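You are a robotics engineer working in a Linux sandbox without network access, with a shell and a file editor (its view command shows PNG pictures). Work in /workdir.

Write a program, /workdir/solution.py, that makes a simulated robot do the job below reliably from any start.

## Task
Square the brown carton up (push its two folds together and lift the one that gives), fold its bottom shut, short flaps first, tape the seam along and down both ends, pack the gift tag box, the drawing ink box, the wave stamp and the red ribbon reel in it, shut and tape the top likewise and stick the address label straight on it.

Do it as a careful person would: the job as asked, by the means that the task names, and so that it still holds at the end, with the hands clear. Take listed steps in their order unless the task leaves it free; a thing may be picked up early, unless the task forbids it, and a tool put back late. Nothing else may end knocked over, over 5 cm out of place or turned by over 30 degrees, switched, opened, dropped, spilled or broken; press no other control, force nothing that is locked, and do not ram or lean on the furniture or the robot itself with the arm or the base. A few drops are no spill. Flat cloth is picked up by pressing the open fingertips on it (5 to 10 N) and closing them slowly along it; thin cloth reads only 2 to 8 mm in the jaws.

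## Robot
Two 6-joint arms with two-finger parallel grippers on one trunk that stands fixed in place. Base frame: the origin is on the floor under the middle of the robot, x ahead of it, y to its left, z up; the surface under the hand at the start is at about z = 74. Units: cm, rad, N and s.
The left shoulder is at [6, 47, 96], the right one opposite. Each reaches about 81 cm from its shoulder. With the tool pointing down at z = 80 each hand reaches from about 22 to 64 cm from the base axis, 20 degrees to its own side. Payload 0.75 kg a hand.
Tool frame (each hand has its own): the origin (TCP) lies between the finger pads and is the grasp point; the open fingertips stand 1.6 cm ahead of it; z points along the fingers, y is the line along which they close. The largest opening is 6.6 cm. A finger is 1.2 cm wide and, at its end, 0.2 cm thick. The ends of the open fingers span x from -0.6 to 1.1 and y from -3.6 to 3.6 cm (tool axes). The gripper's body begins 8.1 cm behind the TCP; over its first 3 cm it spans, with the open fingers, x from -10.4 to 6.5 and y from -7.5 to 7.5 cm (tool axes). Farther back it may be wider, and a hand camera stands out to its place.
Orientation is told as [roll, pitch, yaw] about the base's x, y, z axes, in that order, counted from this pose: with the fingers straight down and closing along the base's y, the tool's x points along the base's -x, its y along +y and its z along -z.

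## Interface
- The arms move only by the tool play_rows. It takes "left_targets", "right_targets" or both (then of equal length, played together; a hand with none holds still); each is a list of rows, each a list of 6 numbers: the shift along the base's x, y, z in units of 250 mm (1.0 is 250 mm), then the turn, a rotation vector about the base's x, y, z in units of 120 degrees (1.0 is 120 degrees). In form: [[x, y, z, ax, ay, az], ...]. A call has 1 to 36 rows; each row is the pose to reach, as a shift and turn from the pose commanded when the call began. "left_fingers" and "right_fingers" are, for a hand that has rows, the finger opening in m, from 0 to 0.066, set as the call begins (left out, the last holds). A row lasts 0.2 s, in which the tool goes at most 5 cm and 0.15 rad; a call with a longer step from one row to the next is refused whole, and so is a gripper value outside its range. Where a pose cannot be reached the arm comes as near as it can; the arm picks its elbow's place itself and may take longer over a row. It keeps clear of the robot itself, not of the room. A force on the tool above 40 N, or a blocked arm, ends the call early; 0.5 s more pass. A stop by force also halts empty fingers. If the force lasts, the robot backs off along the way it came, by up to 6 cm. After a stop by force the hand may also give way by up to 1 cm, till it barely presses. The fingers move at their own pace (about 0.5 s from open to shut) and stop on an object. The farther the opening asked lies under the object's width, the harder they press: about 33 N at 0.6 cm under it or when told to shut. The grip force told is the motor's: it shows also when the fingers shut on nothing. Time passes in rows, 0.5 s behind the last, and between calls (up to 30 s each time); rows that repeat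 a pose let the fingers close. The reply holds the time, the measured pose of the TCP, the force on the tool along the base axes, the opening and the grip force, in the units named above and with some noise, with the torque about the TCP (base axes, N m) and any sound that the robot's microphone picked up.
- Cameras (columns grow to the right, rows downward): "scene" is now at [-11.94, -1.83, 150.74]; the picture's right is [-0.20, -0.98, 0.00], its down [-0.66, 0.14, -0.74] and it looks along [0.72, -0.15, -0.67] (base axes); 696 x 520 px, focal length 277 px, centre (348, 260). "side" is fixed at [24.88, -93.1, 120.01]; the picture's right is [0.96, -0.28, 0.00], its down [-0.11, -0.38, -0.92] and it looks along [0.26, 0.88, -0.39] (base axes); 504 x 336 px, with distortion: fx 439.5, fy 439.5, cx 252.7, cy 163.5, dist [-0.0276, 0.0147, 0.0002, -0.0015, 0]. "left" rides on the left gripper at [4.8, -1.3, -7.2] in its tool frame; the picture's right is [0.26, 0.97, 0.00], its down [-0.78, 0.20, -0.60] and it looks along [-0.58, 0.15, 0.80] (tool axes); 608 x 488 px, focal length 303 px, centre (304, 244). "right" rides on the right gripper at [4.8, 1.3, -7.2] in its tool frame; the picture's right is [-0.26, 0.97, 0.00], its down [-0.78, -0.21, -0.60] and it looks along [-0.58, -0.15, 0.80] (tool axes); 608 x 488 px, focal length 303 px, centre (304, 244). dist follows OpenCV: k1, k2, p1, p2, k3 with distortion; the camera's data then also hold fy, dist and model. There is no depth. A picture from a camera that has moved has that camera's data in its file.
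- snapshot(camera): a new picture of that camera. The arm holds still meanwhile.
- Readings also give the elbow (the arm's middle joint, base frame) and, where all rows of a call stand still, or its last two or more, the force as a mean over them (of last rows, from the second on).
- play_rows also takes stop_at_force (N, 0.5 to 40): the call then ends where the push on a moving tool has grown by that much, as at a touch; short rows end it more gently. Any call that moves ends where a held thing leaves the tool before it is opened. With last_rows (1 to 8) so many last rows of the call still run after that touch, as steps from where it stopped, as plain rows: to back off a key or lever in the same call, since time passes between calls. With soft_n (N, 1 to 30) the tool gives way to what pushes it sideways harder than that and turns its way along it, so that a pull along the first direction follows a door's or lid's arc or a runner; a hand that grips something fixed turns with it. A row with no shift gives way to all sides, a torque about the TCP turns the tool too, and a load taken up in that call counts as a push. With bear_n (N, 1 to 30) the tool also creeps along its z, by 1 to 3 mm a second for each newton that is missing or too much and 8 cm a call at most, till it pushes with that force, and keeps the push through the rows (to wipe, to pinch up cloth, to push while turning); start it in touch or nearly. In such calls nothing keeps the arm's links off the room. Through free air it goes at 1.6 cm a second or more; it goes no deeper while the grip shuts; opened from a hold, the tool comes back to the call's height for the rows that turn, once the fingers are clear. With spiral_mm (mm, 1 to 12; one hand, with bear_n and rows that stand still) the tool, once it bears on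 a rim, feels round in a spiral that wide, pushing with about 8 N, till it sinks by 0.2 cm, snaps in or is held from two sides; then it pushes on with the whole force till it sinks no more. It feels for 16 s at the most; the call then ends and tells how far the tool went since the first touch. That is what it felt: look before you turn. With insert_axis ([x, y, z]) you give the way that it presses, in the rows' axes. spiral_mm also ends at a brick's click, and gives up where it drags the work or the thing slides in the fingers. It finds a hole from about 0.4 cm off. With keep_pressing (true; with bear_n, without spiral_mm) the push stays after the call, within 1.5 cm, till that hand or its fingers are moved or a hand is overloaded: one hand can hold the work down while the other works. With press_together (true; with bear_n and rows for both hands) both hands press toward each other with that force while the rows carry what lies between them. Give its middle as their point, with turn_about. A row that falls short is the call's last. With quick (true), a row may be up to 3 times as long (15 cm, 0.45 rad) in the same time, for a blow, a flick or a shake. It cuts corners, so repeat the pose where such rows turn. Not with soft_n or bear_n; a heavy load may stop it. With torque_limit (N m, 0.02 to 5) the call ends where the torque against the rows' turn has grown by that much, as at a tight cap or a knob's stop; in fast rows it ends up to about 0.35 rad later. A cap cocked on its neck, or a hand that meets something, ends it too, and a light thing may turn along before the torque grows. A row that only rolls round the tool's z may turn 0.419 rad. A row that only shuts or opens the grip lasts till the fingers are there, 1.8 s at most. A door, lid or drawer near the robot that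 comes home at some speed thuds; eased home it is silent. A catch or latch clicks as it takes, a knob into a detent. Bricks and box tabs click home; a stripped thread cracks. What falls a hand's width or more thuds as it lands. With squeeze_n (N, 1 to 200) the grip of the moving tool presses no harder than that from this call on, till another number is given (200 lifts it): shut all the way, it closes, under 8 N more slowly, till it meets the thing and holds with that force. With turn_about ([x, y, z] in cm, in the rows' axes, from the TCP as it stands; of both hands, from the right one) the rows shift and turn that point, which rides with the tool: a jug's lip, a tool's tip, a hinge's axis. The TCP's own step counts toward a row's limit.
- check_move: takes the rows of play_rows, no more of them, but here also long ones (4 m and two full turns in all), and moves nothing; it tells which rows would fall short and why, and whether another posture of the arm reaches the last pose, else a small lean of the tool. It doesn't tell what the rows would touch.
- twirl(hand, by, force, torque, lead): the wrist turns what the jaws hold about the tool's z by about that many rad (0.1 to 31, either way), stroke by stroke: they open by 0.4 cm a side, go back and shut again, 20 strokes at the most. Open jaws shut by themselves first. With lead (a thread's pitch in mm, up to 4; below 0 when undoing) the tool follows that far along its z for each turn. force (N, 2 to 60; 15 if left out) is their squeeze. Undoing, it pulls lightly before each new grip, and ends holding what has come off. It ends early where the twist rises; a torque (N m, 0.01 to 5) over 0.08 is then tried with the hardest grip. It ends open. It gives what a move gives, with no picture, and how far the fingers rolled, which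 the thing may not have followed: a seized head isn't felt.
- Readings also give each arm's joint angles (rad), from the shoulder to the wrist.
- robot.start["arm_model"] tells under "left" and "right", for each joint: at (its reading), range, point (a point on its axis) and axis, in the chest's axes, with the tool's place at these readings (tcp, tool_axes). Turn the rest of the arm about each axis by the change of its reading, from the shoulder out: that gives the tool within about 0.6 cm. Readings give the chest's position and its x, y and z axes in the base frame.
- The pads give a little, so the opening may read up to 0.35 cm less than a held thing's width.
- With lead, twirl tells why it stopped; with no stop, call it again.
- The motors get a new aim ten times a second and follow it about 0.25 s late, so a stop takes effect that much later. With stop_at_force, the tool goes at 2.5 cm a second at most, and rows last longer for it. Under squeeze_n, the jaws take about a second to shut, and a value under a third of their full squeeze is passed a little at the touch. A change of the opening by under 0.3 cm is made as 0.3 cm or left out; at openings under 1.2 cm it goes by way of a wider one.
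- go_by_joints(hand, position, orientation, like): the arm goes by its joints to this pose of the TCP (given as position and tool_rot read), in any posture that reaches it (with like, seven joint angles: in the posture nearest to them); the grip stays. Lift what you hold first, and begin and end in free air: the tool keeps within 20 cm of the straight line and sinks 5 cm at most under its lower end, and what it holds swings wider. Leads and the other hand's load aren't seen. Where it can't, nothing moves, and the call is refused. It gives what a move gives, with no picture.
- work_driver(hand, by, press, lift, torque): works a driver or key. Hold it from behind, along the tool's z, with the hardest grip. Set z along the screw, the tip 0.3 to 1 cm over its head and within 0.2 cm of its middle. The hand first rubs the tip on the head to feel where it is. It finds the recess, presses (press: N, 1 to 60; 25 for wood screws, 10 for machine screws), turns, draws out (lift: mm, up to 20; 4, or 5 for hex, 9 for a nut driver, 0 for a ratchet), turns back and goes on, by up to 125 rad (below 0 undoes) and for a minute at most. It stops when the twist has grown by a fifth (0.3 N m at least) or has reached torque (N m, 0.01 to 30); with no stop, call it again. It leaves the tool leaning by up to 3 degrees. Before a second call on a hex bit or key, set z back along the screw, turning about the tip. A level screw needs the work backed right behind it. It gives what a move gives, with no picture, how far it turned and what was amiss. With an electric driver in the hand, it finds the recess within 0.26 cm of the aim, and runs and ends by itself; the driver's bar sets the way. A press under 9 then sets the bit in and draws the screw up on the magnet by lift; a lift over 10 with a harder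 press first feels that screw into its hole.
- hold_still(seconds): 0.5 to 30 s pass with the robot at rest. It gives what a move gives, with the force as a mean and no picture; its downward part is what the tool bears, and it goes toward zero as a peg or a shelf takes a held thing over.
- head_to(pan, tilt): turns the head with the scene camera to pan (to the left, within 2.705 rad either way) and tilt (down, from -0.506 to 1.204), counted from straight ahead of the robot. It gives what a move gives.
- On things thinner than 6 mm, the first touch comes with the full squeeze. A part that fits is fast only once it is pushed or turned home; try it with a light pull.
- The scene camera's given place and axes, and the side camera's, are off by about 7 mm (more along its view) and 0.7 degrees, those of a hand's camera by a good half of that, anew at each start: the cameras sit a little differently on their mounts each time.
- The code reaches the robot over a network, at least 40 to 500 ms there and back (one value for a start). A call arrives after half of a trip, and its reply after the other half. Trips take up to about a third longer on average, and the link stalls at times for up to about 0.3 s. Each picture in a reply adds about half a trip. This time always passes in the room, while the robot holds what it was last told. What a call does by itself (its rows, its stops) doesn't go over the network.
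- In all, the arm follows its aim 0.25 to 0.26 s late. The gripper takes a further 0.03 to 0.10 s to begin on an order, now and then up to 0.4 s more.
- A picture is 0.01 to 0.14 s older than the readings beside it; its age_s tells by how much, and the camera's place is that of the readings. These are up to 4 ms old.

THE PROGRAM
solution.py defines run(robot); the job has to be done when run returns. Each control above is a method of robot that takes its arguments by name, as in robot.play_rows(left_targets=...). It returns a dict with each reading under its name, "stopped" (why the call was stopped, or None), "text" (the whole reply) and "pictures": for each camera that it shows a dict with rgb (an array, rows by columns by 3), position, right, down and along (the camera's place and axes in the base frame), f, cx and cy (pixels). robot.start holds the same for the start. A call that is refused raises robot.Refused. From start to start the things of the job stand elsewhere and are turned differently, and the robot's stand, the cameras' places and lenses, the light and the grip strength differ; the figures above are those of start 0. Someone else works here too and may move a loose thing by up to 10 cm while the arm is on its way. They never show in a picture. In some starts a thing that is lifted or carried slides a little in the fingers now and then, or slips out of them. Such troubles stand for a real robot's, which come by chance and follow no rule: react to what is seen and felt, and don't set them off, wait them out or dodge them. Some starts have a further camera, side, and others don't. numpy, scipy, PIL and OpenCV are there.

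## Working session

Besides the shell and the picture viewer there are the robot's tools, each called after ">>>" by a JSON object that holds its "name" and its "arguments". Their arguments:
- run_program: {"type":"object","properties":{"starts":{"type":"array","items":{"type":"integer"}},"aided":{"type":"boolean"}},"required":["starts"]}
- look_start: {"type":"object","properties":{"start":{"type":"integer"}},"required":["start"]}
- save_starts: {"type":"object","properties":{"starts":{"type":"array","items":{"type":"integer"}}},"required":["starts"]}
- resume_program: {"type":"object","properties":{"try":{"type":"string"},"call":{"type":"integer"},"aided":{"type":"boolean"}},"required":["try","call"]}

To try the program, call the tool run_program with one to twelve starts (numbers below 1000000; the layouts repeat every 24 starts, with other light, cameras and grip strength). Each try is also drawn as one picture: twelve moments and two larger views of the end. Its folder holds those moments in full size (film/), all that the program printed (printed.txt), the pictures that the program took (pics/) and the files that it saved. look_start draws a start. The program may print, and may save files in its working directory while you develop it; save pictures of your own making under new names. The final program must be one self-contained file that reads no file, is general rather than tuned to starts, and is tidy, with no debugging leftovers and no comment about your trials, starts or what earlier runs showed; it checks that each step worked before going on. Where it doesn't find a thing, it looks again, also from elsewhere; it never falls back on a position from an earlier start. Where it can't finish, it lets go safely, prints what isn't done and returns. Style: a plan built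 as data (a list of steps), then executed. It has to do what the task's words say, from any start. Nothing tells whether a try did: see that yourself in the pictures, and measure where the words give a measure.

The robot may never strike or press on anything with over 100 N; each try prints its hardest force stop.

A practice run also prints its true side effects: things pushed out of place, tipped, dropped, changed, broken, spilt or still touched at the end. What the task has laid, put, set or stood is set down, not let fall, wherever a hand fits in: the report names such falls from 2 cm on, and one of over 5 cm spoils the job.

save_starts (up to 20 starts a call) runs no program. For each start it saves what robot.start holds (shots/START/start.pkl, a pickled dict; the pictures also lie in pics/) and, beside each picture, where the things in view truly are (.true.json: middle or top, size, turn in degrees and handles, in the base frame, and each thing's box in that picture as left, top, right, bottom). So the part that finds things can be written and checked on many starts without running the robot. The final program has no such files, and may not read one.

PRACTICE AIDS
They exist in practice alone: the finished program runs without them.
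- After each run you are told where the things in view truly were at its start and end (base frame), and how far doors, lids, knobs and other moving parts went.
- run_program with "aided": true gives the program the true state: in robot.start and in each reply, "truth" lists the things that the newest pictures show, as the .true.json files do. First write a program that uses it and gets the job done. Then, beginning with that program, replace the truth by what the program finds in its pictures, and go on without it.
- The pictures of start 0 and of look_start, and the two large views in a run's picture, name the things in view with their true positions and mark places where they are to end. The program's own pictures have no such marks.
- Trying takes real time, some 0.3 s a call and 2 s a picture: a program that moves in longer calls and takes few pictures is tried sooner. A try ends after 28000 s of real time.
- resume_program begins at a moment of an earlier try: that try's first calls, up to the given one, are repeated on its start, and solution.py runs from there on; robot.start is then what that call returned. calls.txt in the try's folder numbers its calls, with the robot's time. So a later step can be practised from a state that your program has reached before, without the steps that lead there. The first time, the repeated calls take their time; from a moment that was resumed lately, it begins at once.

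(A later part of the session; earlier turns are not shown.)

```bash
cd /workdir; cat src/e_job.py src/f_handling.py
```

```text
# ---------------------------------------------------------------- looking

HEAD = dict(pan=-0.3, tilt=0.9)
PARK = {'left': (vec(31, 27, 103), aim(-30, 15)), 'right': (vec(34, -52, 103), aim(0, 15))}
LOW_FLOOR = 83.0
SIGHTING_SPOT = vec(43, -15, 85)


class Job(Motion):
    """The robot with all that it has found out so far."""

    def __init__(self, robot):
        super().__init__(robot)
        self.table_colours = {}
        self.mounts = dict.fromkeys(HANDS, NONE)
        self.scene_turn, self.scene_shift = np.eye(3), NONE
        self.edge = None
        self.places = {}
        self.label = self.gun = self.gun_home = self.gun_hold = self.tube = self.box = None
        self.held = dict.fromkeys(HANDS)
        self.floor = LOW_FLOOR
        self.scene_eye = None

    def look(self, camera='scene'):
        reply = self.robot.snapshot(camera=camera)
        picture = Picture(reply['pictures'][camera], self.table_colours.get(camera))
        self.table_colours[camera] = picture.table
        if camera == 'scene':
            picture.axes, picture.eye = self.scene_turn @ picture.axes, picture.eye + self.scene_shift
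            self.scene_eye = picture.eye
        else:
            arm = self.arms[camera]
            picture.eye = picture.eye + arm.offset - arm.pose[1] @ self.mounts[camera]
            finger = np.vstack([cuboid((-0.7, 1.2), (-0.4, 0.6), (2.0,)), cuboid((-2.5, 2.6), (-1.2, 4.5), (-5,))]) + vec(0, arm.width / 2, 0)
            picture.hidden_only_by([arm.pose[0] + (finger * (1, side, 1)) @ arm.pose[1].T for side in (1, -1)])
        return picture

    def park(self, *hands):
        hands = [hand for hand in hands or HANDS if gap(self.arms[hand].goal, PARK[hand])[0] > 1.5]
        if hands:
            self.travel({hand: PARK[hand] for hand in hands}, self.floor)

    def fingers_in(self, picture, hand, reach=0.0):
        """How far from their readings a picture shows the fingers; None if it does not show them well."""
        arm = self.arms[hand]
        shape, start = hand_shape(arm.pose[1], arm.width, reach > 0), arm.pose[0]
        if reach:
            shift, contrast = best_shift(picture, shape(start), 'robot', reach)
            if contrast < 0.5:
                return None
            start = start + shift
        fit = refine(picture, shape, start, (0.7, 0.7, 0) if reach else (0.4, 0.4, 0.4), slack=0.7)
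        log('   fingers', hand, fit.values - arm.pose[0], round(contrast * 100) if reach else '', round(fit.edges * 100), round(fit.fill * 100))
        return fit.values - arm.pose[0] if fit.edges > 0.55 and fit.fill > 0.35 else None

    def align(self, *hands):
        """Bring hands to where they are meant to be by where the scene camera sees their fingers, or else saw them lately."""
        self.settle(*hands)
        picture, goals = self.look(), {hand: self.arms[hand].goal for hand in hands}
        for hand in hands:
            arm, offset = self.arms[hand], self.fingers_in(picture, hand, reach=3)
            log('align', hand, offset)
            if offset is None or norm(offset) > 3.5:
                arm.seen_off_here(at_height(arm.usual - arm.local, 0))
            else:
                arm.seen_off_here(offset)
                arm.usual = 0.6 * arm.local + 0.3 * arm.usual
        self.move(goals, speed=5)
        self.settle(*hands)


def sight_cameras(job):
    """Match all cameras to the fingers that they see."""
    job.robot.head_to(**HEAD)
    for arm in job.arms.values():
        job.by_joints(arm, shifted(arm.pose, UP), arm.joints)
    for rise in (0, 7, 12):
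        job.travel({'left': tip_at(SIGHTING_SPOT + vec(0, 9, rise), aim(-75, 50)), 'right': tip_at(SIGHTING_SPOT + vec(0, -9, rise), aim(75, 50))},
                   LOW_FLOOR, dict.fromkeys(HANDS, WIDEST))
        job.stay(HANDS, 2)
        picture = job.look()
        offsets = [job.fingers_in(picture, hand, reach=5) for hand in HANDS]
        if all(offset is not None for offset in offsets) and norm(offsets[0] - offsets[1]) < 2:
            break
    else:
        raise Trouble('the scene camera does not show the fingers')
    common, ray = np.mean(offsets, 0), (job.left.pose[0] + job.right.pose[0]) / 2 - picture.eye
    job.scene_turn = exp_rot(np.cross(unit(ray + common), unit(ray))) @ job.scene_turn
    for hand, offset in zip(HANDS, offsets):
        job.arms[hand].seen_off(offset - common)
    job.park()
    for hand in HANDS:
        offset = job.fingers_in(job.look(hand), hand)
        if offset is not None:
            job.mounts[hand] = job.mounts[hand] + offset @ job.arms[hand].pose[1]
    log('offsets', *offsets, 'mounts', *job.mounts.values())


def front_edge(picture):
    """The x at which the table top begins."""
    xs, ys = np.meshgrid(np.arange(20, 46, 0.25), np.arange(-60, 15, 1.0), indexing='ij')
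    top = sample(picture.paint('table'), picture.project(np.dstack([xs, ys, np.full_like(xs, TABLE)]))) > 0.5
    begins = np.array([top[i:i + 8].all(0) & ~top[i - 1] for i in range(4, len(top) - 8)])
    votes = np.convolve(begins.sum(1), np.ones(5), 'same')
    if votes.max() < 8:
        raise Trouble("the table's edge is not to be seen")
    return float(xs[4 + votes.argmax(), 0])


def find_goods(picture, goods, guess, reach):
    fit = locate(picture, goods_shape(goods), guess, reach, range(0, goods.period, 15), (2, 2, 15 * (goods is not REEL), 0))
    if picture.eye[2] < 115:
        fit = refine(picture, goods_shape(goods), fit.values, (1, 1, 8 * (goods is not REEL), 0.4), slack=0.7)
    return fit.values if fit.good else None


def find_gun(picture, guess, reach):
    fit = locate(picture, gun_shape, np.append(guess, GUN_MIDDLE), reach, range(-45, 46, 5), (2, 2, 6, 0))
    if picture.eye[2] < 115:
        fit = refine(picture, gun_shape, fit.values, (1, 1, 4, 0.5), slack=0.8)
    return fit.values[:3] if fit.good else None


def find_label(picture, guess, reach):
    fit = locate(picture, label_shape, guess, reach, range(-45, 46, 5), (2, 2, 8, 0), on_dark=True)
    return fit.values if fit.good and fit.edges > 0.7 else None


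def find_flat_carton(picture):
    fit = locate(picture, tube_shape, vec(48, -14, 0, 2, TABLE), 18, range(-50, 51, 5), (2, 2, 6, 0, 0))
    return fit.values if fit.good else None


def gauge_distance(job):
    """Correct how far off the scene camera is by how large the flat carton looks."""
    picture = job.look()
    flat = find_flat_carton(picture)
    if flat is not None:
        fit = refine(picture, tube_shape, flat, (2, 2, 5, 0, 3))
        ray = picture.eye - SIGHTING_SPOT
        job.scene_shift = job.scene_shift + ray / ray[2] * np.clip(TABLE - fit.values[4], -3, 3) * fit.good
        log('distance', job.scene_shift, fit.edges)


def views(job):
    """Pictures of the table from one place after the other."""
    job.park()
    yield job.look()
    for hand, x, y in (('left', 42, 10), ('right', 44, -50), ('right', 52, -20), ('left', 50, 20), ('right', 42, -78)):
        heading = heading_of(vec(x, y, 0) - job.arms[hand].shoulder)
        job.travel({hand: (vec(x, y, 102), aim(heading, 10))}, job.floor, {hand: WIDEST})
        yield job.look(hand)
        yield job.look()
        job.park()


def survey(job):
    gauge_distance(job)
    for picture in views(job):
        job.edge = job.edge or front_edge(picture)
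        if job.tube is None:
            job.tube = find_flat_carton(picture)
        if job.gun is None:
            job.gun = find_gun(picture, vec(44, -52, 5), 16)
        if job.label is None:
            job.label = find_label(picture, vec(61, 9, 0, LABEL_HEIGHT), 12)
        for goods in GOODS:
            if job.places.get(goods) is None:
                job.places[goods] = find_goods(picture, goods, vec(48, 0, 0, TABLE), 28)
        if all(found is not None for found in (job.tube, job.gun, job.label, *job.places.values())):
            return
    raise Trouble('not all things are to be seen')


# ---------------------------------------------------------------- taking and setting down

GUN_GRIP = (vec(4.5, 0, -0.5), aim(0, 42, 180))
GUN_HULL = np.vstack([cuboid((-6.5, 24.7), (-4.4, 1), (-2.9, 2.9)), drum(12.6, 2.5, 5.3, (-2.9, 2.9), 8)])
GUN_WEIGHT = 4.4


def hand_points(width):
    fingers = [(x, side * y, TIP - d) for d in np.arange(0, 8.2, 1.35) for side in (1, -1)
               for x in (-0.35 - 0.15 * d, 0.85 + 0.25 * d) for y in (width / 2, width / 2 + 0.2 + 0.4 * d)]
    return np.vstack([fingers, cuboid((-2.2, 2.2), np.linspace(-8, 8, 7), (-7,)), cuboid((4, 6.5), (-3, 0, 3), (-7, -9))])


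def obstacles(job, but=None):
    """Upright blocks around what stands on the table: (x, y, yaw), half length, half width, top."""
    blocks = [(place[:3], *(vec(*goods.size[:2]) / 2 * (0.9 if goods is REEL else 1)), place[3] + goods.size[2])
              for goods, place in job.places.items() if goods is not but and place is not None]
    blocks.append((job.label[:3] + level(job.label[2]) * 2.2, 7.5, 6.2, LABEL_HEIGHT + 0.5))
    if job.gun is not None:
        blocks.append((job.gun + level(job.gun[2]) * 9 + level(job.gun[2] + 90) * 1.7, 15.7, 6.2, TABLE + 5.8))
    if job.tube is not None:
        blocks.append((job.tube[:3] + level(job.tube[2] - 90) * 7, 12.3, 17.2, TABLE + 1))
    return blocks


def clearance(points, blocks):
    least = 9.0
    for (x, y, yaw), half_length, half_width, top in blocks:
        local = (points - vec(x, y, top)) @ yawed(yaw)
        beyond = np.column_stack([abs(local[:, :2]) - (half_length, half_width), local[:, 2]])
        least = min(least, (np.linalg.norm(beyond.clip(0), axis=1) + beyond.max(1).clip(None, 0)).min())
    return least


def grasp_pose(goods, place, heading, tilt, beyond=0.0):
    """beyond: how far beyond the thing's middle the fingertips take it."""
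    ahead = beyond + goods.depth / 2 * math.tan(math.radians(tilt))
    return tip_at(at_height(place, place[3] + goods.size[2] - goods.depth) + level(heading) * ahead, aim(heading, tilt))


def opening_for(goods):
    return min(WIDEST, goods.size[1] + 1.9)


def merit(job, hand, goods, place, heading, tilt):
    """How well a hand can come down around a thing; below 0 if it cannot."""
    pose = grasp_pose(goods, place, heading, tilt)
    room, joints = job.arms[hand].posture_for([shifted(pose, UP * 7), pose])
    if room < 0.04:
        return -9.0
    clear = clearance(pose[0] + hand_points(opening_for(goods)) @ pose[1].T, obstacles(job, goods))
    return min(clear - 0.2, 1.0) + min(room, 0.3) * (clear > 0.2) * (joints[4] > 0) - abs(tilt - 20) * 0.004


def best_grasp(job, hand, goods, place, tilts=(20, 8, 30, 42)):
    """(merit, heading, tilt) of the best way to take a thing."""
    outward = heading_of(place[:3] - job.arms[hand].shoulder)
    headings = [wrap(place[2] + turn) for turn in range(0, 360, goods.period) if abs(wrap(place[2] + turn - outward)) < 125]
    return max((merit(job, hand, goods, place, heading, tilt) - abs(wrap(heading - outward)) * 0.001, heading, tilt)
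               for heading in headings for tilt in tilts)


def search_goods(job, goods):
    """Look for a thing that is not where it was."""
    job.places[goods] = None
    for picture in views(job):
        for y in (0, -40, -80):
            job.places[goods] = find_goods(picture, goods, vec(48, y, 0, TABLE), 24)
            if job.places[goods] is not None:
                return
    raise Trouble(f'the {goods.name} is not to be seen')


def close_in(job, hand, goods, heading, tilt, beyond):
    """Bring the open fingers around a thing by the hand's camera; returns the heading, or None if the thing is elsewhere."""
    planned = job.places[goods]
    for reach in (13, 3):
        place = find_goods(job.look(hand), goods, job.places[goods], reach)
        if place is None: log('lost', goods.name, reach)
        if place is None and reach > 3:
            search_goods(job, goods)
            return None
        if place is None:
            break
        job.places[goods] = np.append(place[:3], TABLE)
        turn = 0 if goods is REEL else wrap(place[2] - heading, goods.period)
        log(goods.name, hand, round(heading), tilt, 'moved', place[:2] - planned[:2], round(turn), 'z', place[3] - 74)
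        if norm(place[:2] - planned[:2]) > 4 or abs(turn) > 20:
            return None
        heading, place[3] = heading + turn, TABLE + np.clip(place[3] - TABLE, -0.4, 0.6)
        pose = grasp_pose(goods, place, heading, tilt, beyond)
        job.move({hand: shifted(pose, UP * (goods.depth + 1.3))}, speed=8)
        job.settle(hand, within=0.15)
    return heading if job.descend(hand, pose) else None


def pick(job, hand, goods, tilts=(20, 8, 30, 42), beyond=0.0):
    """Take a thing from the table; False if this hand cannot get at it."""
    arm = job.arms[hand]
    if job.places[goods] is None:
        search_goods(job, goods)
    for _ in range(5):
        worth, heading, tilt = best_grasp(job, hand, goods, job.places[goods], tilts)
        if worth < -1:
            return False
        pose = grasp_pose(goods, job.places[goods], heading, tilt, beyond)
        job.travel({hand: [shifted(pose, UP * 9 - level(heading) * (6 - tilt / 10)), pose]}, job.floor, {hand: opening_for(goods)})
        heading = close_in(job, hand, goods, heading, tilt, beyond)
        if heading is None:
            continue
        job.grip(hand, 0, 6, squeeze_n=16)
        log('   width', arm.width)
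        if abs(arm.width - goods.size[1] + 0.15) > 0.5:
            raise Trouble(f'the {goods.name} is not rightly in the fingers ({arm.width} cm)')
        corners = goods_shape(goods)(vec(*job.places[goods][:2], heading, TABLE))[0][1]
        arm.load = (corners - arm.pose[0]) @ arm.pose[1]
        job.held[hand], job.places[goods] = (goods, tilt, beyond), None
        job.shift(hand, UP * 2.5, speed=6)
        return True
    raise Trouble(f'the {goods.name} does not stay where it is seen')


def check_hold(job, hand):
    if job.arms[hand].width < job.held[hand][0].size[1] - 1:
        raise Slipped(f'the {job.held[hand][0].name} has slipped')


def put(job, hand, place):
    """Set what a hand holds down on the table."""
    goods, tilt, beyond = job.held[hand]
    pose = grasp_pose(goods, place, place[2], tilt, beyond)
    job.travel({hand: [shifted(pose, UP * 2), pose]}, job.floor - 2)
    check_hold(job, hand)
    job.settle(hand, within=0.4)
    job.move({hand: shifted(pose, -UP * 0.15)}, speed=4, hold=1)
    job.arms[hand].load, job.held[hand], job.places[goods] = None, None, place
    job.grip(hand, opening_for(goods), 3)
    job.shift(hand, UP * (goods.depth + 2), speed=8)


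def room_for(job, goods, place):
    body = placed(cuboid(*(np.linspace(-size / 2, size / 2, 4) for size in goods.size[:2]), (-2,)), place, TABLE)
    return min(clearance(body, obstacles(job, goods)), body[:, 0].min() - job.edge)


def slide(job, ways, force):
    """Press with shut fingertips at the first pose of each way and drag what is under them along it."""
    job.travel({hand: [shifted(way[0], UP * 2)] + way for hand, way in ways.items()}, job.floor, dict.fromkeys(ways, 0))
    job.press({hand: way[0] for hand, way in ways.items()}, force)
    job.move({hand: way[1:] for hand, way in ways.items()}, speed=6, hold=2)
    job.move({hand: shifted(way[-1], UP * 2.5) for hand, way in ways.items()}, speed=8, push=dict.fromkeys(ways, NONE))


def rake(job, goods):
    """Slide a thing that no hand can take to where one can."""
    place, options = job.places[goods], []
    top = at_height(place, place[3] + goods.size[2] + 0.5)
    for by in (level(heading) * distance for distance in (6, 10, 15) for heading in range(90, 271, 30)):
        target = place + np.append(by, 0)
        on_table = target[1] <= max(place[1], job.label[1] + 2)
        if not on_table or room_for(job, goods, target) < 0.5 or room_for(job, goods, (place + target) / 2) < -0.5:
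            continue
        worth = max(best_grasp(job, hand, goods, target)[0] for hand in HANDS)
        for hand, tilt, turn in itertools.product(HANDS, (28, 38, 48), (0, -25, 25)):
            axes = aim(heading_of(top - job.arms[hand].shoulder) + turn, tilt)
            way = [tip_at(top + by * share, axes) for share in (0, 0.5, 1)]
            clear = min(clearance(tcp + hand_points(0) @ axes.T, obstacles(job, goods)) for tcp, _ in way)
            if clear > 0.3 and job.arms[hand].posture_for([shifted(way[0], UP * 6)] + way)[0] > 0.04:
                options.append((worth + min(clear, 1.5) * 0.3 - norm(by) * 0.01 - tilt * 0.003, hand, way, target))
    if not options:
        raise Trouble(f'no hand can get at the {goods.name}')
    _, hand, way, target = max(options, key=lambda option: option[0])
    log('rake', goods.name, hand, place, target)
    job.park(OTHER[hand])
    slide(job, {hand: way}, 6)
    job.places[goods] = target


def free_place(job, hand, spots):
    """Of these spots, the first one with room for what a hand holds and where the right hand can take it again."""
    goods, tilt, _ = job.held[hand]
    options = []
    for rank, (x, y) in enumerate(spots):
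        outward = heading_of(vec(x, y, 0) - job.arms[hand].shoulder)
        for turn in (0, -35, 35):
            place = vec(x, y, outward + turn, TABLE)
            worth = min(room_for(job, goods, place) - 0.5, merit(job, hand, goods, place, place[2], tilt))
            if worth > 0 and hand == 'left':
                worth = min(worth, best_grasp(job, 'right', goods, place, (20, 30))[0])
            if worth > 0.9:
                return place
            options.append((worth, -rank, turn, place))
    worth, _, _, place = max(options, key=lambda option: option[:3])
    if worth < -0.5:
        raise Trouble(f'there is no room for the {goods.name}')
    return place


def is_aside(job, goods):
    return job.places[goods] is not None and job.places[goods][1] < -66


def shelf_spots(job):
    return [(job.edge + x, y) for x, y in ((7, -90), (19, -89), (7, -78), (19, -77), (8, -100), (28, -78))]


def move_aside(job, hands):
    """Carry the goods out of the carton's way to the right; what only the left hand reaches it brings to the middle."""
    for _ in range(16):
        for goods in GOODS:
            if job.places[goods] is None:
                search_goods(job, goods)
        waiting = [goods for goods in GOODS if not is_aside(job, goods)]
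        if not waiting:
            return
        options = [(best_grasp(job, hand, goods, job.places[goods])[0], hand, goods) for hand in hands for goods in waiting]
        worth, hand, goods = max(options, key=lambda o: o[0] + 2 * (o[1] == 'right' and o[0] > 0.3))
        if worth < 0.3:
            if 'left' not in hands:
                return
            rake(job, goods)
            continue
        job.park(OTHER[hand])
        if pick(job, hand, goods):
            middle = [(job.edge + x, y) for y in (1, 4, -2) for x in (8, 12, 5, 16, 20)]
            put(job, hand, free_place(job, hand, middle if hand == 'left' else shelf_spots(job)))
    raise Trouble('the goods are still in the way')


def gun_grip(place):
    return at_height(place, GUN_MIDDLE) + yawed(place[2]) @ GUN_GRIP[0], yawed(place[2]) @ GUN_GRIP[1]


def take_gun(job):
    arm = job.right
    for _ in range(4):
        planned = job.gun
        pose = gun_grip(planned)
        job.travel({'right': [shifted(pose, UP * 8), pose]}, job.floor, {'right': 5.5})
        job.gun = find_gun(job.look('right'), planned, 12)
        t = SPY.fresh.get('blue tape gun')
        log('gun', planned, job.gun, t and (t['handles'], t['yaw']))
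        if job.gun is None:
            job.gun = next((found for picture in views(job) if (found := find_gun(picture, planned, 16)) is not None), planned)
        elif norm(job.gun[:2] - planned[:2]) < 3.5:
            break
    else:
        raise Trouble('the tape gun is not to be found')
    pose = gun_grip(job.gun)
    job.move({'right': shifted(pose, UP * 3.5)}, speed=10)
    job.settle('right')
    job.move({'right': pose}, speed=6, hold=1)
    job.grip('right', 0, 5, squeeze_n=200)
    if not 1.6 < arm.width < 3.0:
        raise Trouble(f'the tape gun is not rightly in the fingers ({arm.width} cm)')
    if job.gun_home is None:
        job.gun_home = job.gun
    arm.load, job.gun, job.gun_hold = (GUN_HULL - GUN_GRIP[0]) @ GUN_GRIP[1], None, (vec(4.7, 0, 0), aim(0, 46, 180))
    job.shift('right', UP * 4, speed=6, push={'right': UP * GUN_WEIGHT})


def lay_gun(job, place):
    pose = gun_grip(place)
    job.travel({'right': [shifted(pose, UP * 5), pose]}, job.floor - 2, push={'right': UP * GUN_WEIGHT})
    job.move({'right': shifted(pose, UP * 0.6)}, speed=4, push={'right': NONE}, hold=1)
    job.right.load, job.gun = None, place
    job.grip('right', 5.5)
    job.shift('right', UP * 6 - level(place[2]) * 2, speed=8)


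def park_gun(job):
    if job.right.load is None:
        take_gun(job)
    lay_gun(job, vec(job.edge + 12, -63, 0))


def return_gun(job):
    if job.right.load is None:
        take_gun(job)
    lay_gun(job, job.gun_home)
```

```bash
cd /workdir; cat src/g_carton.py
```

```text
# ---------------------------------------------------------------- squaring the carton

FLAT_Y, FLAT_HEADING = -16.5, 18.0
ASTRIDE = 3.0


def on_flat(tube, along, across, z=TABLE + 1.6):
    return placed(vec(along, across, 0), tube, z)


def lay_out_carton(job):
    """Slide the flat carton to where both hands reach its folds, pressing on it with the fingertips."""
    wanted = vec(max(42.5, job.edge + 8.5), FLAT_Y, FLAT_HEADING)
    for _ in range(7):
        job.park()
        tube = find_flat_carton(job.look())
        if tube is None:
            raise Trouble('the flat carton is not to be seen')
        job.tube = tube
        distance, turn = norm(tube[:2] - wanted[:2]), wanted[2] - tube[2]
        log('flat', tube); tc()
        if distance < 1.8 and abs(turn) < 6:
            return
        stages = [tube[:3] + (wanted - tube[:3]) * share for share in np.linspace(0, 1, 5)]
        spots = {'left': (-3, 6, -62, 42), 'right': (-3, -16, 45, 25)}
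        ways = {hand: [tip_at(on_flat(stage, along, across), aim(heading, tilt)) for stage in stages]
                for hand, (along, across, heading, tilt) in spots.items()}
        if job.left.posture_for(ways['left'])[0] < 0.05 or distance > 5:
            ways = {'right': [tip_at(on_flat(vec(*stage[:2], tube[2]), 0, -7), aim(45, 25)) for stage in stages]}
        slide(job, ways, 7)
    raise Trouble('the flat carton does not slide into place')


def touch_table(job, poses):
    """Stand each hand on the table at its pose, and correct its height by that."""
    for hand, height in job.feel(poses).items():
        ray = job.arms[hand].pose[0] - job.scene_eye
        job.arms[hand].seen_off(ray / ray[2] * (-height - 0.1))
    job.move(poses, speed=3, push=dict.fromkeys(poses, -UP * 2))


def fold_point(tube, angle):
    """The outside of the upper right fold when the side walls stand at this angle."""
    across = -LENGTH / 2 - WIDTH * cosd(angle) - np.interp(angle, (0, 90, 150), (0.3, 0.2, 0))
    return on_flat(tube, 0, across, TABLE + BOARD + WIDTH * sind(angle) + np.interp(angle, (2, 40, 90), (-0.1, 0.2, 0.35)))


def right_hand_at(tube, point, tilt, width):
    """The right hand leaning to the left, with its front fingertip at a point and the other one behind and below it."""
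    front = level(tube[2] + 90) * cosd(tilt) + UP * sind(tilt)
    return tip_at(point - front * (width / 2 + 0.1), aim(tube[2] + 90, tilt, -90))


def astride(tube, angle, back=0.0, above=0.0):
    """The right hand with one fingertip on the top wall and the other finger against the fold."""
    tilt = np.interp(angle, (90, 150), (42, 22))
    overlap = ASTRIDE * (cosd(tilt) + sind(tilt) / math.tan(math.radians(max(angle, 90 - tilt))))
    point = at_height(fold_point(tube, angle), TABLE + 2 * BOARD + WIDTH * sind(angle) + above)
    return right_hand_at(tube, point + level(tube[2] + 90) * (overlap - back), tilt, ASTRIDE)


def facing_fold(tube, angle, distance):
    """The open right hand with the fold midway between its fingertips, so far ahead of them."""
    axes = aim(tube[2] + 90, 42, -90)
    return tip_at(fold_point(tube, angle) - axes[:, 2] * distance, axes)


def left_stop(tube, tilt, back=0.0):
    """The left fingertips on the table at the lower left fold."""
    return tip_at(on_flat(tube, 0, LENGTH / 2 + 0.4 + back, TABLE + 0.1), aim(FLAT_HEADING - 100, tilt, -90))


def wall_angle(job, reach=4, turns=(0,)):
    """Find the carton lying on its side; returns how far its side walls stand open."""
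    picture = job.look()
    fits = [locate(picture, tube_shape, vec(*job.tube[:3], angle, TABLE), reach, turns, (2, 2, 5, 12, 0)) for angle in (2, 18, 34, 55, 76, 94)]
    fit = max(fits, key=lambda fit: fit.edges * fit.fill)
    fit = refine(picture, tube_shape, fit.values, (1, 1, 3, 8, 0), slack=1)
    log('tube', fit.values, fit.edges, fit.fill, fit.shown); tc()
    if not fit.good or fit.edges < 0.65:
        raise Trouble('the carton is not to be seen')
    job.tube = fit.values
    job.floor = max(LOW_FLOOR, TABLE + WIDTH * sind(min(job.tube[3], 90)) + 4)
    return job.tube[3]


def find_tube(job):
    job.park()
    return wall_angle(job, 13, range(-40, 41, 8))


def lift_fold(job):
    """Push the two folds of the flat carton together and lift the right one, till it stays somewhat open."""
    tube = job.tube
    leftward, stop = level(tube[2] + 90), left_stop(tube, 31)
    first = right_hand_at(tube, fold_point(tube, 2), 32, 1.3)
    first = shifted(first, UP * (TABLE + TIP * cosd(32) + 0.85 * sind(32) - first[0][2]))
    outside = {'left': left_stop(tube, 31, 1.7), 'right': shifted(first, -leftward * 1.7)}
    job.travel({'left': [shifted(outside['left'], UP * 4), stop, left_stop(tube, 43)],
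                'right': [shifted(outside['right'], UP * 4)] + [astride(tube, angle) for angle in (10, 60, 110, 140)]},
               LOW_FLOOR, {'left': 0, 'right': 1.3})
    job.align(*HANDS)
    touch_table(job, outside)
    job.move({'left': stop, 'right': first}, speed=2, hold=1, push={'left': -leftward * 3 - UP * 2, 'right': leftward * 3 - UP})
    job.stay(HANDS, 6, push={'left': -leftward * 17 - UP * 2, 'right': leftward * 17})
    job.floor = TABLE + WIDTH + 4
    for angle, force, speed in ((7, 17, 2), (14, 13, 2.5), (25, 11, 3), (40, 9, 4), (55, 7, 4), (68, 6, 4), (45, 2, 6)):
        push = unit(stop[0] - fold_point(tube, angle)) * force
        job.move({'left': stop, 'right': right_hand_at(tube, fold_point(tube, angle), 32, 1.3)}, speed=speed, hold=1,
                 push={'left': -at_height(push, 0) - UP * 2, 'right': push})
    job.move({'right': right_hand_at(tube, fold_point(tube, 20) - leftward * 2, 32, 1.3)}, speed=6, push={'right': NONE})
    job.move({'right': facing_fold(tube, 25, 7)}, fingers={'right': 5.5})
    if wall_angle(job) < 10:
        raise Trouble('the fold has not lifted')


def push_back(job):
    """Push the carton back to the right where it has crept away."""
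    tube = job.tube
    way = [left_stop(tube, 45, back) for back in (2.5, FLAT_Y - tube[1])]
    job.travel({'left': [shifted(way[0], UP * 3)] + way}, job.floor, {'left': 0})
    job.align('left')
    touch_table(job, {'left': way[0]})
    job.move({'left': way[1]}, speed=5, hold=1, push={'left': NONE})
    job.move({'left': shifted(left_stop(tube, 45, FLAT_Y - tube[1] + 4), UP * 3)}, speed=8)
    tube[:2] += level(tube[2] + 90)[:2] * (FLAT_Y - tube[1])


def straddle_fold(job):
    """Put the left hand at the lower left fold as a stop, and the right one astride the upper right fold."""
    tube = job.tube
    angle, stop = tube[3], left_stop(tube, 43)
    if job.left.goal[0][2] > TABLE + 4:
        job.travel({'left': [shifted(left_stop(tube, 43, 2.5), UP * 4), stop],
                    'right': [facing_fold(tube, angle, 5)] + [astride(tube, stage) for stage in (angle, 90, 140)]},
                   job.floor, {'left': 0, 'right': 5.5})
        job.align(*HANDS)
        touch_table(job, {'left': left_stop(tube, 43, 2.5)})
    else:
        job.move({'right': facing_fold(tube, angle, 4)}, speed=6)
        job.align('right')
    job.move({'left': stop, 'right': facing_fold(tube, angle, 1)}, speed=4, push={'left': -UP * 2})
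    job.move({'right': facing_fold(tube, angle, -1.5)}, speed=4)
    job.move({'right': astride(tube, angle, 0.5)}, speed=3, fingers={'right': ASTRIDE})


def push_open(job):
    """Push the side walls upright, then bear on the top so that the carton stays without the stop."""
    tube, arm = job.tube, job.right
    leftward, stop = level(tube[2] + 90), left_stop(tube, 43)

    def push_to(angle):
        force = np.interp(angle, (20, 60), (7, 5))
        job.move({'left': stop, 'right': astride(tube, angle)}, speed=4,
                 push={'left': -leftward * force - UP * 2, 'right': leftward * force - UP * np.interp(angle, (30, 86), (1, 8))})
        arms(f'{angle:.0f}')

    job.floor = TABLE + WIDTH + 4
    for angle in np.linspace(tube[3], 92, math.ceil(abs(92 - tube[3]) / 15) + 1):
        push_to(angle)
    seen = wall_angle(job)
    if seen < 70:
        raise Trouble('the side walls have not come up')
    if seen < 88:
        angle += 92 - seen
        push_to(angle)
    for _ in range(6):
        job.stay(HANDS, 3, push={'left': NONE, 'right': leftward * 5 - UP * 12})
        arms('bear', ['right'])
        if arm.force[2] > 17:
            break
        arm.trim = arm.trim - UP * np.clip((21 - arm.force[2]) / 15, 0.3, 0.8)
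    job.move({'left': [shifted(stop, leftward + UP * 0.7), shifted(stop, leftward * 14 + UP * 12)]}, speed=12)
    job.tube = tube
    arms('left off'); tc(snap=True)
    return angle


def bend(job, angle):
    """Bend the carton past square as far as it goes and let it spring back."""
    tube, arm = job.tube, job.right
    for stage in np.linspace(angle, 139, 6)[1:]:
        arm.trim = arm.trim * np.interp(stage, (110, 135), (1, 0.6))
        push = level(tube[2] + 90) * np.interp(stage, (90, 115), (5, 2)) - UP * np.interp(stage, (100, 135), (12, 9))
        job.move({'right': astride(tube, stage)}, speed=5, push={'right': push})
        arms(f'{stage:.0f}', ['right'])
    job.stay(['right'], 15)
    arms('over', ['right']); tc(snap=True)
    arm.trim = NONE
    job.move({'right': [astride(tube, 139 - 54 * share, 1.5 * share, 2 * share) for share in np.linspace(0.2, 1, 5)]},
             speed=7, push={'right': NONE}, fingers={'right': 5})
    job.move({'right': facing_fold(tube, 88, 7)}, fingers={'right': WIDEST})


def square_carton(job):
    for _ in range(7):
        angle = find_tube(job)
        if angle > 84:
            return
        if job.tube[1] > FLAT_Y + 9:
            push_back(job)
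            continue
        if angle < 10:
            lift_fold(job)
        straddle_fold(job)
        bend(job, push_open(job))
    raise Trouble('the carton does not stay square')


# ---------------------------------------------------------------- turning the carton

ON_FLAPS, ON_BOTTOM, HALF_HEIGHT = TABLE + 12.1, TABLE + 5.25, 5.25


@dataclass
class Box:
    """The standing carton; folds as in box_shape."""
    middle: np.ndarray
    heading: float
    skew: float = 0.0
    folds: np.ndarray = field(default_factory=lambda: np.zeros(4))

    @property
    def along(self):
        return level(self.heading)

    @property
    def across(self):
        return level(self.heading + 90)

    @property
    def top(self):
        return self.middle + UP * HALF_HEIGHT

    def hinge(self, flap):
        """The middle of an upper flap's hinge and the way out of the carton there."""
        sign, across = (1, -1)[flap % 2], level(self.heading + 90 - self.skew)
        if flap < 2:
            return self.middle + across * sign * (WIDTH + BOARD) / 2 + UP * LONG_HINGE, self.across * sign
        return self.middle + self.along * sign * (LENGTH + BOARD) / 2 + UP * SHORT_HINGE, np.cross(across, UP) * sign


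def find_box(job, park=HANDS):
    box = job.box
    if park:
        job.park(*park)
    picture, shape = job.look(), box_shape(box.middle[2])
    guess = vec(*box.middle[:2], box.heading, 0, *box.folds)
    guesses = [search(picture, shape, guess, 12, turns) for turns in ([0], range(-30, 31, 6))]
    guesses += [guesses[0] + np.eye(8)[2] * turn for turn in (-8, 8)]
    fits = [refine(picture, shape, start, (2, 2, 8, 8, 10, 10, 10, 10), slack=2) for start in guesses]
    fit = refine(picture, shape, max(fits, key=lambda fit: fit.edges * fit.fill).values, (1, 1, 5, 5, 8, 8, 8, 8), slack=1)
    log('box', fit.values, fit.edges, fit.fill, fit.shown); tc()
    if not fit.good:
        raise Trouble('the carton is not to be seen')
    job.box = Box(at_height(fit.values, box.middle[2]), fit.values[2], fit.values[3], fit.values[4:])
    job.floor = box.middle[2] + LONG_HINGE + FLAP * max(map(cosd, job.box.folds)) + 2.5
    return job.box


def work_spot(job, y):
    return vec(np.clip(job.edge + 9.5, 43.5, 44.5), y, 0)


def stand_up(job):
    """Take the carton by its end walls and turn it a quarter, so that its bottom flaps point up."""
    tube = job.tube
    heading = tube[2] + 90
    leftward = level(heading)
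    middle = on_flat(tube, 0, -WIDTH / 2 * cosd(tube[3]), TABLE + BOARD + WIDTH / 2)

    def hands(at, turn, clear=0.0):
        touch = at + about(leftward, turn) @ (UP * 1.8 - level(tube[2]) * 2.5)
        return {'right': tip_at(touch - leftward * (10.6 + clear), aim(heading, 90, 90 + turn)),
                'left': tip_at(touch + leftward * (10.6 + clear), aim(heading + 180, 78))}

    high, end = at_height(middle, ON_FLAPS + 4.4), at_height(work_spot(job, -13), ON_FLAPS - 0.2)
    carry = [hands(high, turn) for turn in range(0, 91, 15)] + [hands(end + UP * 2.7, 90)]
    job.travel(each_hand([hands(middle + UP * 4, 0, 5), hands(middle, 0)] + carry), job.floor, {'left': 0, 'right': WIDEST})
    job.move(hands(middle, 0, 3), speed=8)
    job.align(*HANDS)
    job.move(hands(middle, 0, 0.3), speed=4)
    job.move(hands(middle, 0), hold=4, push={'right': leftward * 4.5, 'left': -leftward * 4.5})
    arms('squeezed'); tc(snap=True)
    job.move(each_hand(carry[:4]), speed=7); tc('half', True)
    job.move(each_hand(carry[4:]), speed=7); tc('up', True)
    job.move(hands(end, 90), speed=4, hold=1)
    job.move(hands(end, 90, 1), hold=2, push=dict.fromkeys(HANDS, NONE))
    job.move(hands(end, 90, 5), speed=7)
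    job.box, job.tube, job.floor = Box(at_height(end, ON_FLAPS), heading - 180), None, ON_FLAPS + 15
    find_box(job)


def each_hand(pairs):
    return {hand: [pair[hand] for pair in pairs] for hand in pairs[0]}


def swing(job, spot, heading, flap):
    """Pinch a standing flap and slide the carton to a spot and a heading."""
    box = job.box
    (hinge, outward), fold = box.hinge(flap), box.folds[flap]
    rise = UP * cosd(fold) - outward * sind(fold)
    shift, turn = at_height(spot - box.middle, 0), heading - box.heading
    ways = [[(box.middle + shift * share + yawed(turn * share) @ (hinge - box.middle + rise * (FLAP - 2)),
              yawed(turn * share) @ aim(heading_of(outward), fold, roll)) for share in np.linspace(0, 1, 7)] for roll in (90, -90)]
    way = max(ways, key=lambda way: job.right.posture_for(way)[0])
    job.travel({'right': [shifted(way[0], rise * 5)] + way}, job.floor, {'right': 4.5})
    job.align('right')
    job.move({'right': way[0]}, speed=8)
    job.grip('right', 0, 4, squeeze_n=200)
    log('pinch', job.right.width)
    if not 0.05 < job.right.width < 0.8:
        raise Trouble('the flap is not in the fingers')
    job.move({'right': way[1:]}, speed=8, spin=0.5, hold=1)
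    job.settle('right', within=0.5)
    job.grip('right', 3, 2)
    job.shift('right', yawed(turn) @ rise * 5)
    job.box = Box(box.middle + shift, heading, box.skew, box.folds)


def bring_box(job, y, heading, flap):
    for slack in (1.5, 2.7, 3.2, 3.5):
        box = find_box(job)
        if norm((box.middle - work_spot(job, y))[:2]) < slack and abs(box.heading - heading) < 2.5 * slack:
            return
        swing(job, work_spot(job, y), heading, flap)
    raise Trouble('the carton does not come into place')


# ---------------------------------------------------------------- folding

def fold_pair(job, flaps, tilt, left_turn, force):
    """Fold two opposite flaps in at once, so that the carton stays where it is."""
    hinges = dict(zip(HANDS, map(job.box.hinge, flaps)))
    first = min(0, *job.box.folds[list(flaps)])

    def hands(angle, clear=0.4):
        radius = np.interp(angle, (60, 95), (5.3, 4.7))
        return {hand: tip_at(hinge + UP * (radius * cosd(angle) + clear * sind(angle)) - outward * (radius * sind(angle) - clear * cosd(angle)),
                             aim(heading_of(-outward) + left_turn * (hand == 'left'), tilt)) for hand, (hinge, outward) in hinges.items()}

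    job.travel(each_hand([hands(first, 3), hands(45), hands(98)]), job.floor, {'right': WIDEST, 'left': 0 if left_turn else WIDEST})
    job.align(*HANDS)
    job.move(hands(first), speed=6)
    for angle in [*np.arange(75, first, -15)[::-1], 98]:
        job.move(hands(angle), speed=4, hold=1,
                 push={hand: -(outward * cosd(angle) + UP * sind(angle)) * force for hand, (_, outward) in hinges.items()})
        for _ in range(3 * (angle < 90)):
            lags = [(arm.pose[0] - arm.goal[0]) @ hinges[hand][1] for hand, arm in job.arms.items()]
            if max(lags) < 0.5:
                break
            if sum(lags) > 3:
                job.move(hands(first, 3), speed=6, push=dict.fromkeys(HANDS, NONE))
                raise Trouble('the flaps do not give')
            for arm in job.arms.values():
                arm.trim = arm.trim + 0.9 * np.clip(arm.goal[0] - arm.pose[0], -1.5, 1.5)
            job.stay(HANDS, 2)
        for arm in job.arms.values():
            arm.trim = arm.trim * np.interp(angle, (30, 45, 60, 75), (1, 0.75, 0.5, 0))
    job.stay(HANDS, 12)
    arms('folded'); tc(snap=True)
    job.move(each_hand([hands(70, 1.5), hands(45, 2)]), speed=8, push=dict.fromkeys(HANDS, NONE))
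    job.box.folds[list(flaps)] = 50


def crease(job, flap):
    """Straddle an end wall and pinch its half-folded flap far down, so that it springs back to level; False if it did not go."""
    box = job.box
    hinge, outward = box.hinge(flap)

    def pose(width, height):
        return tip_at(hinge + box.across * 1.2 - outward * (width / 2 - max(0.3, width - 3.2)) + UP * height, aim(box.heading + 90, 8))

    job.travel({'right': [pose(4.5, 8), pose(4.5, -3.5)]}, job.floor, {'right': 4.5})
    job.align('right')
    job.move({'right': [pose(4.5, 4), pose(4.5, -3.5)]}, speed=6)
    for width, rows in ((3.4, 2), (2.1, 10)):
        job.move({'right': pose(width, -3.5)}, fingers={'right': width}, hold=rows, squeeze_n=14)
    arms('crease', ['right']); tc(snap=True)
    creased = job.right.width < 2.7 and job.right.pose[0][2] - job.right.goal[0][2] < 1.2
    job.move({'right': pose(4.5, -3.5)}, fingers={'right': 4.5}, hold=1)
    job.move({'right': pose(4.5, 6)}, speed=10)
    return creased


def crease_short_flaps(job):
    for flap in (2, 3):
        for _ in range(3):
            find_box(job)
            if crease(job, flap):
                job.box.folds[flap] = 88
                break
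        else:
            raise Trouble('a short flap does not go down')


def fold_short_flaps(job):
    box = job.box
    if box.heading > 0:
        box.heading, box.folds = box.heading - 180, box.folds[[1, 0, 3, 2]]
    fold_pair(job, (3, 2), 58, 0, 2)
    crease_short_flaps(job)


def fold_long_flaps(job):
    fold_pair(job, (0, 1), 52, 25, 5)
    if min(find_box(job).folds[:2]) < 35:
        raise Trouble('a long flap still stands')
```

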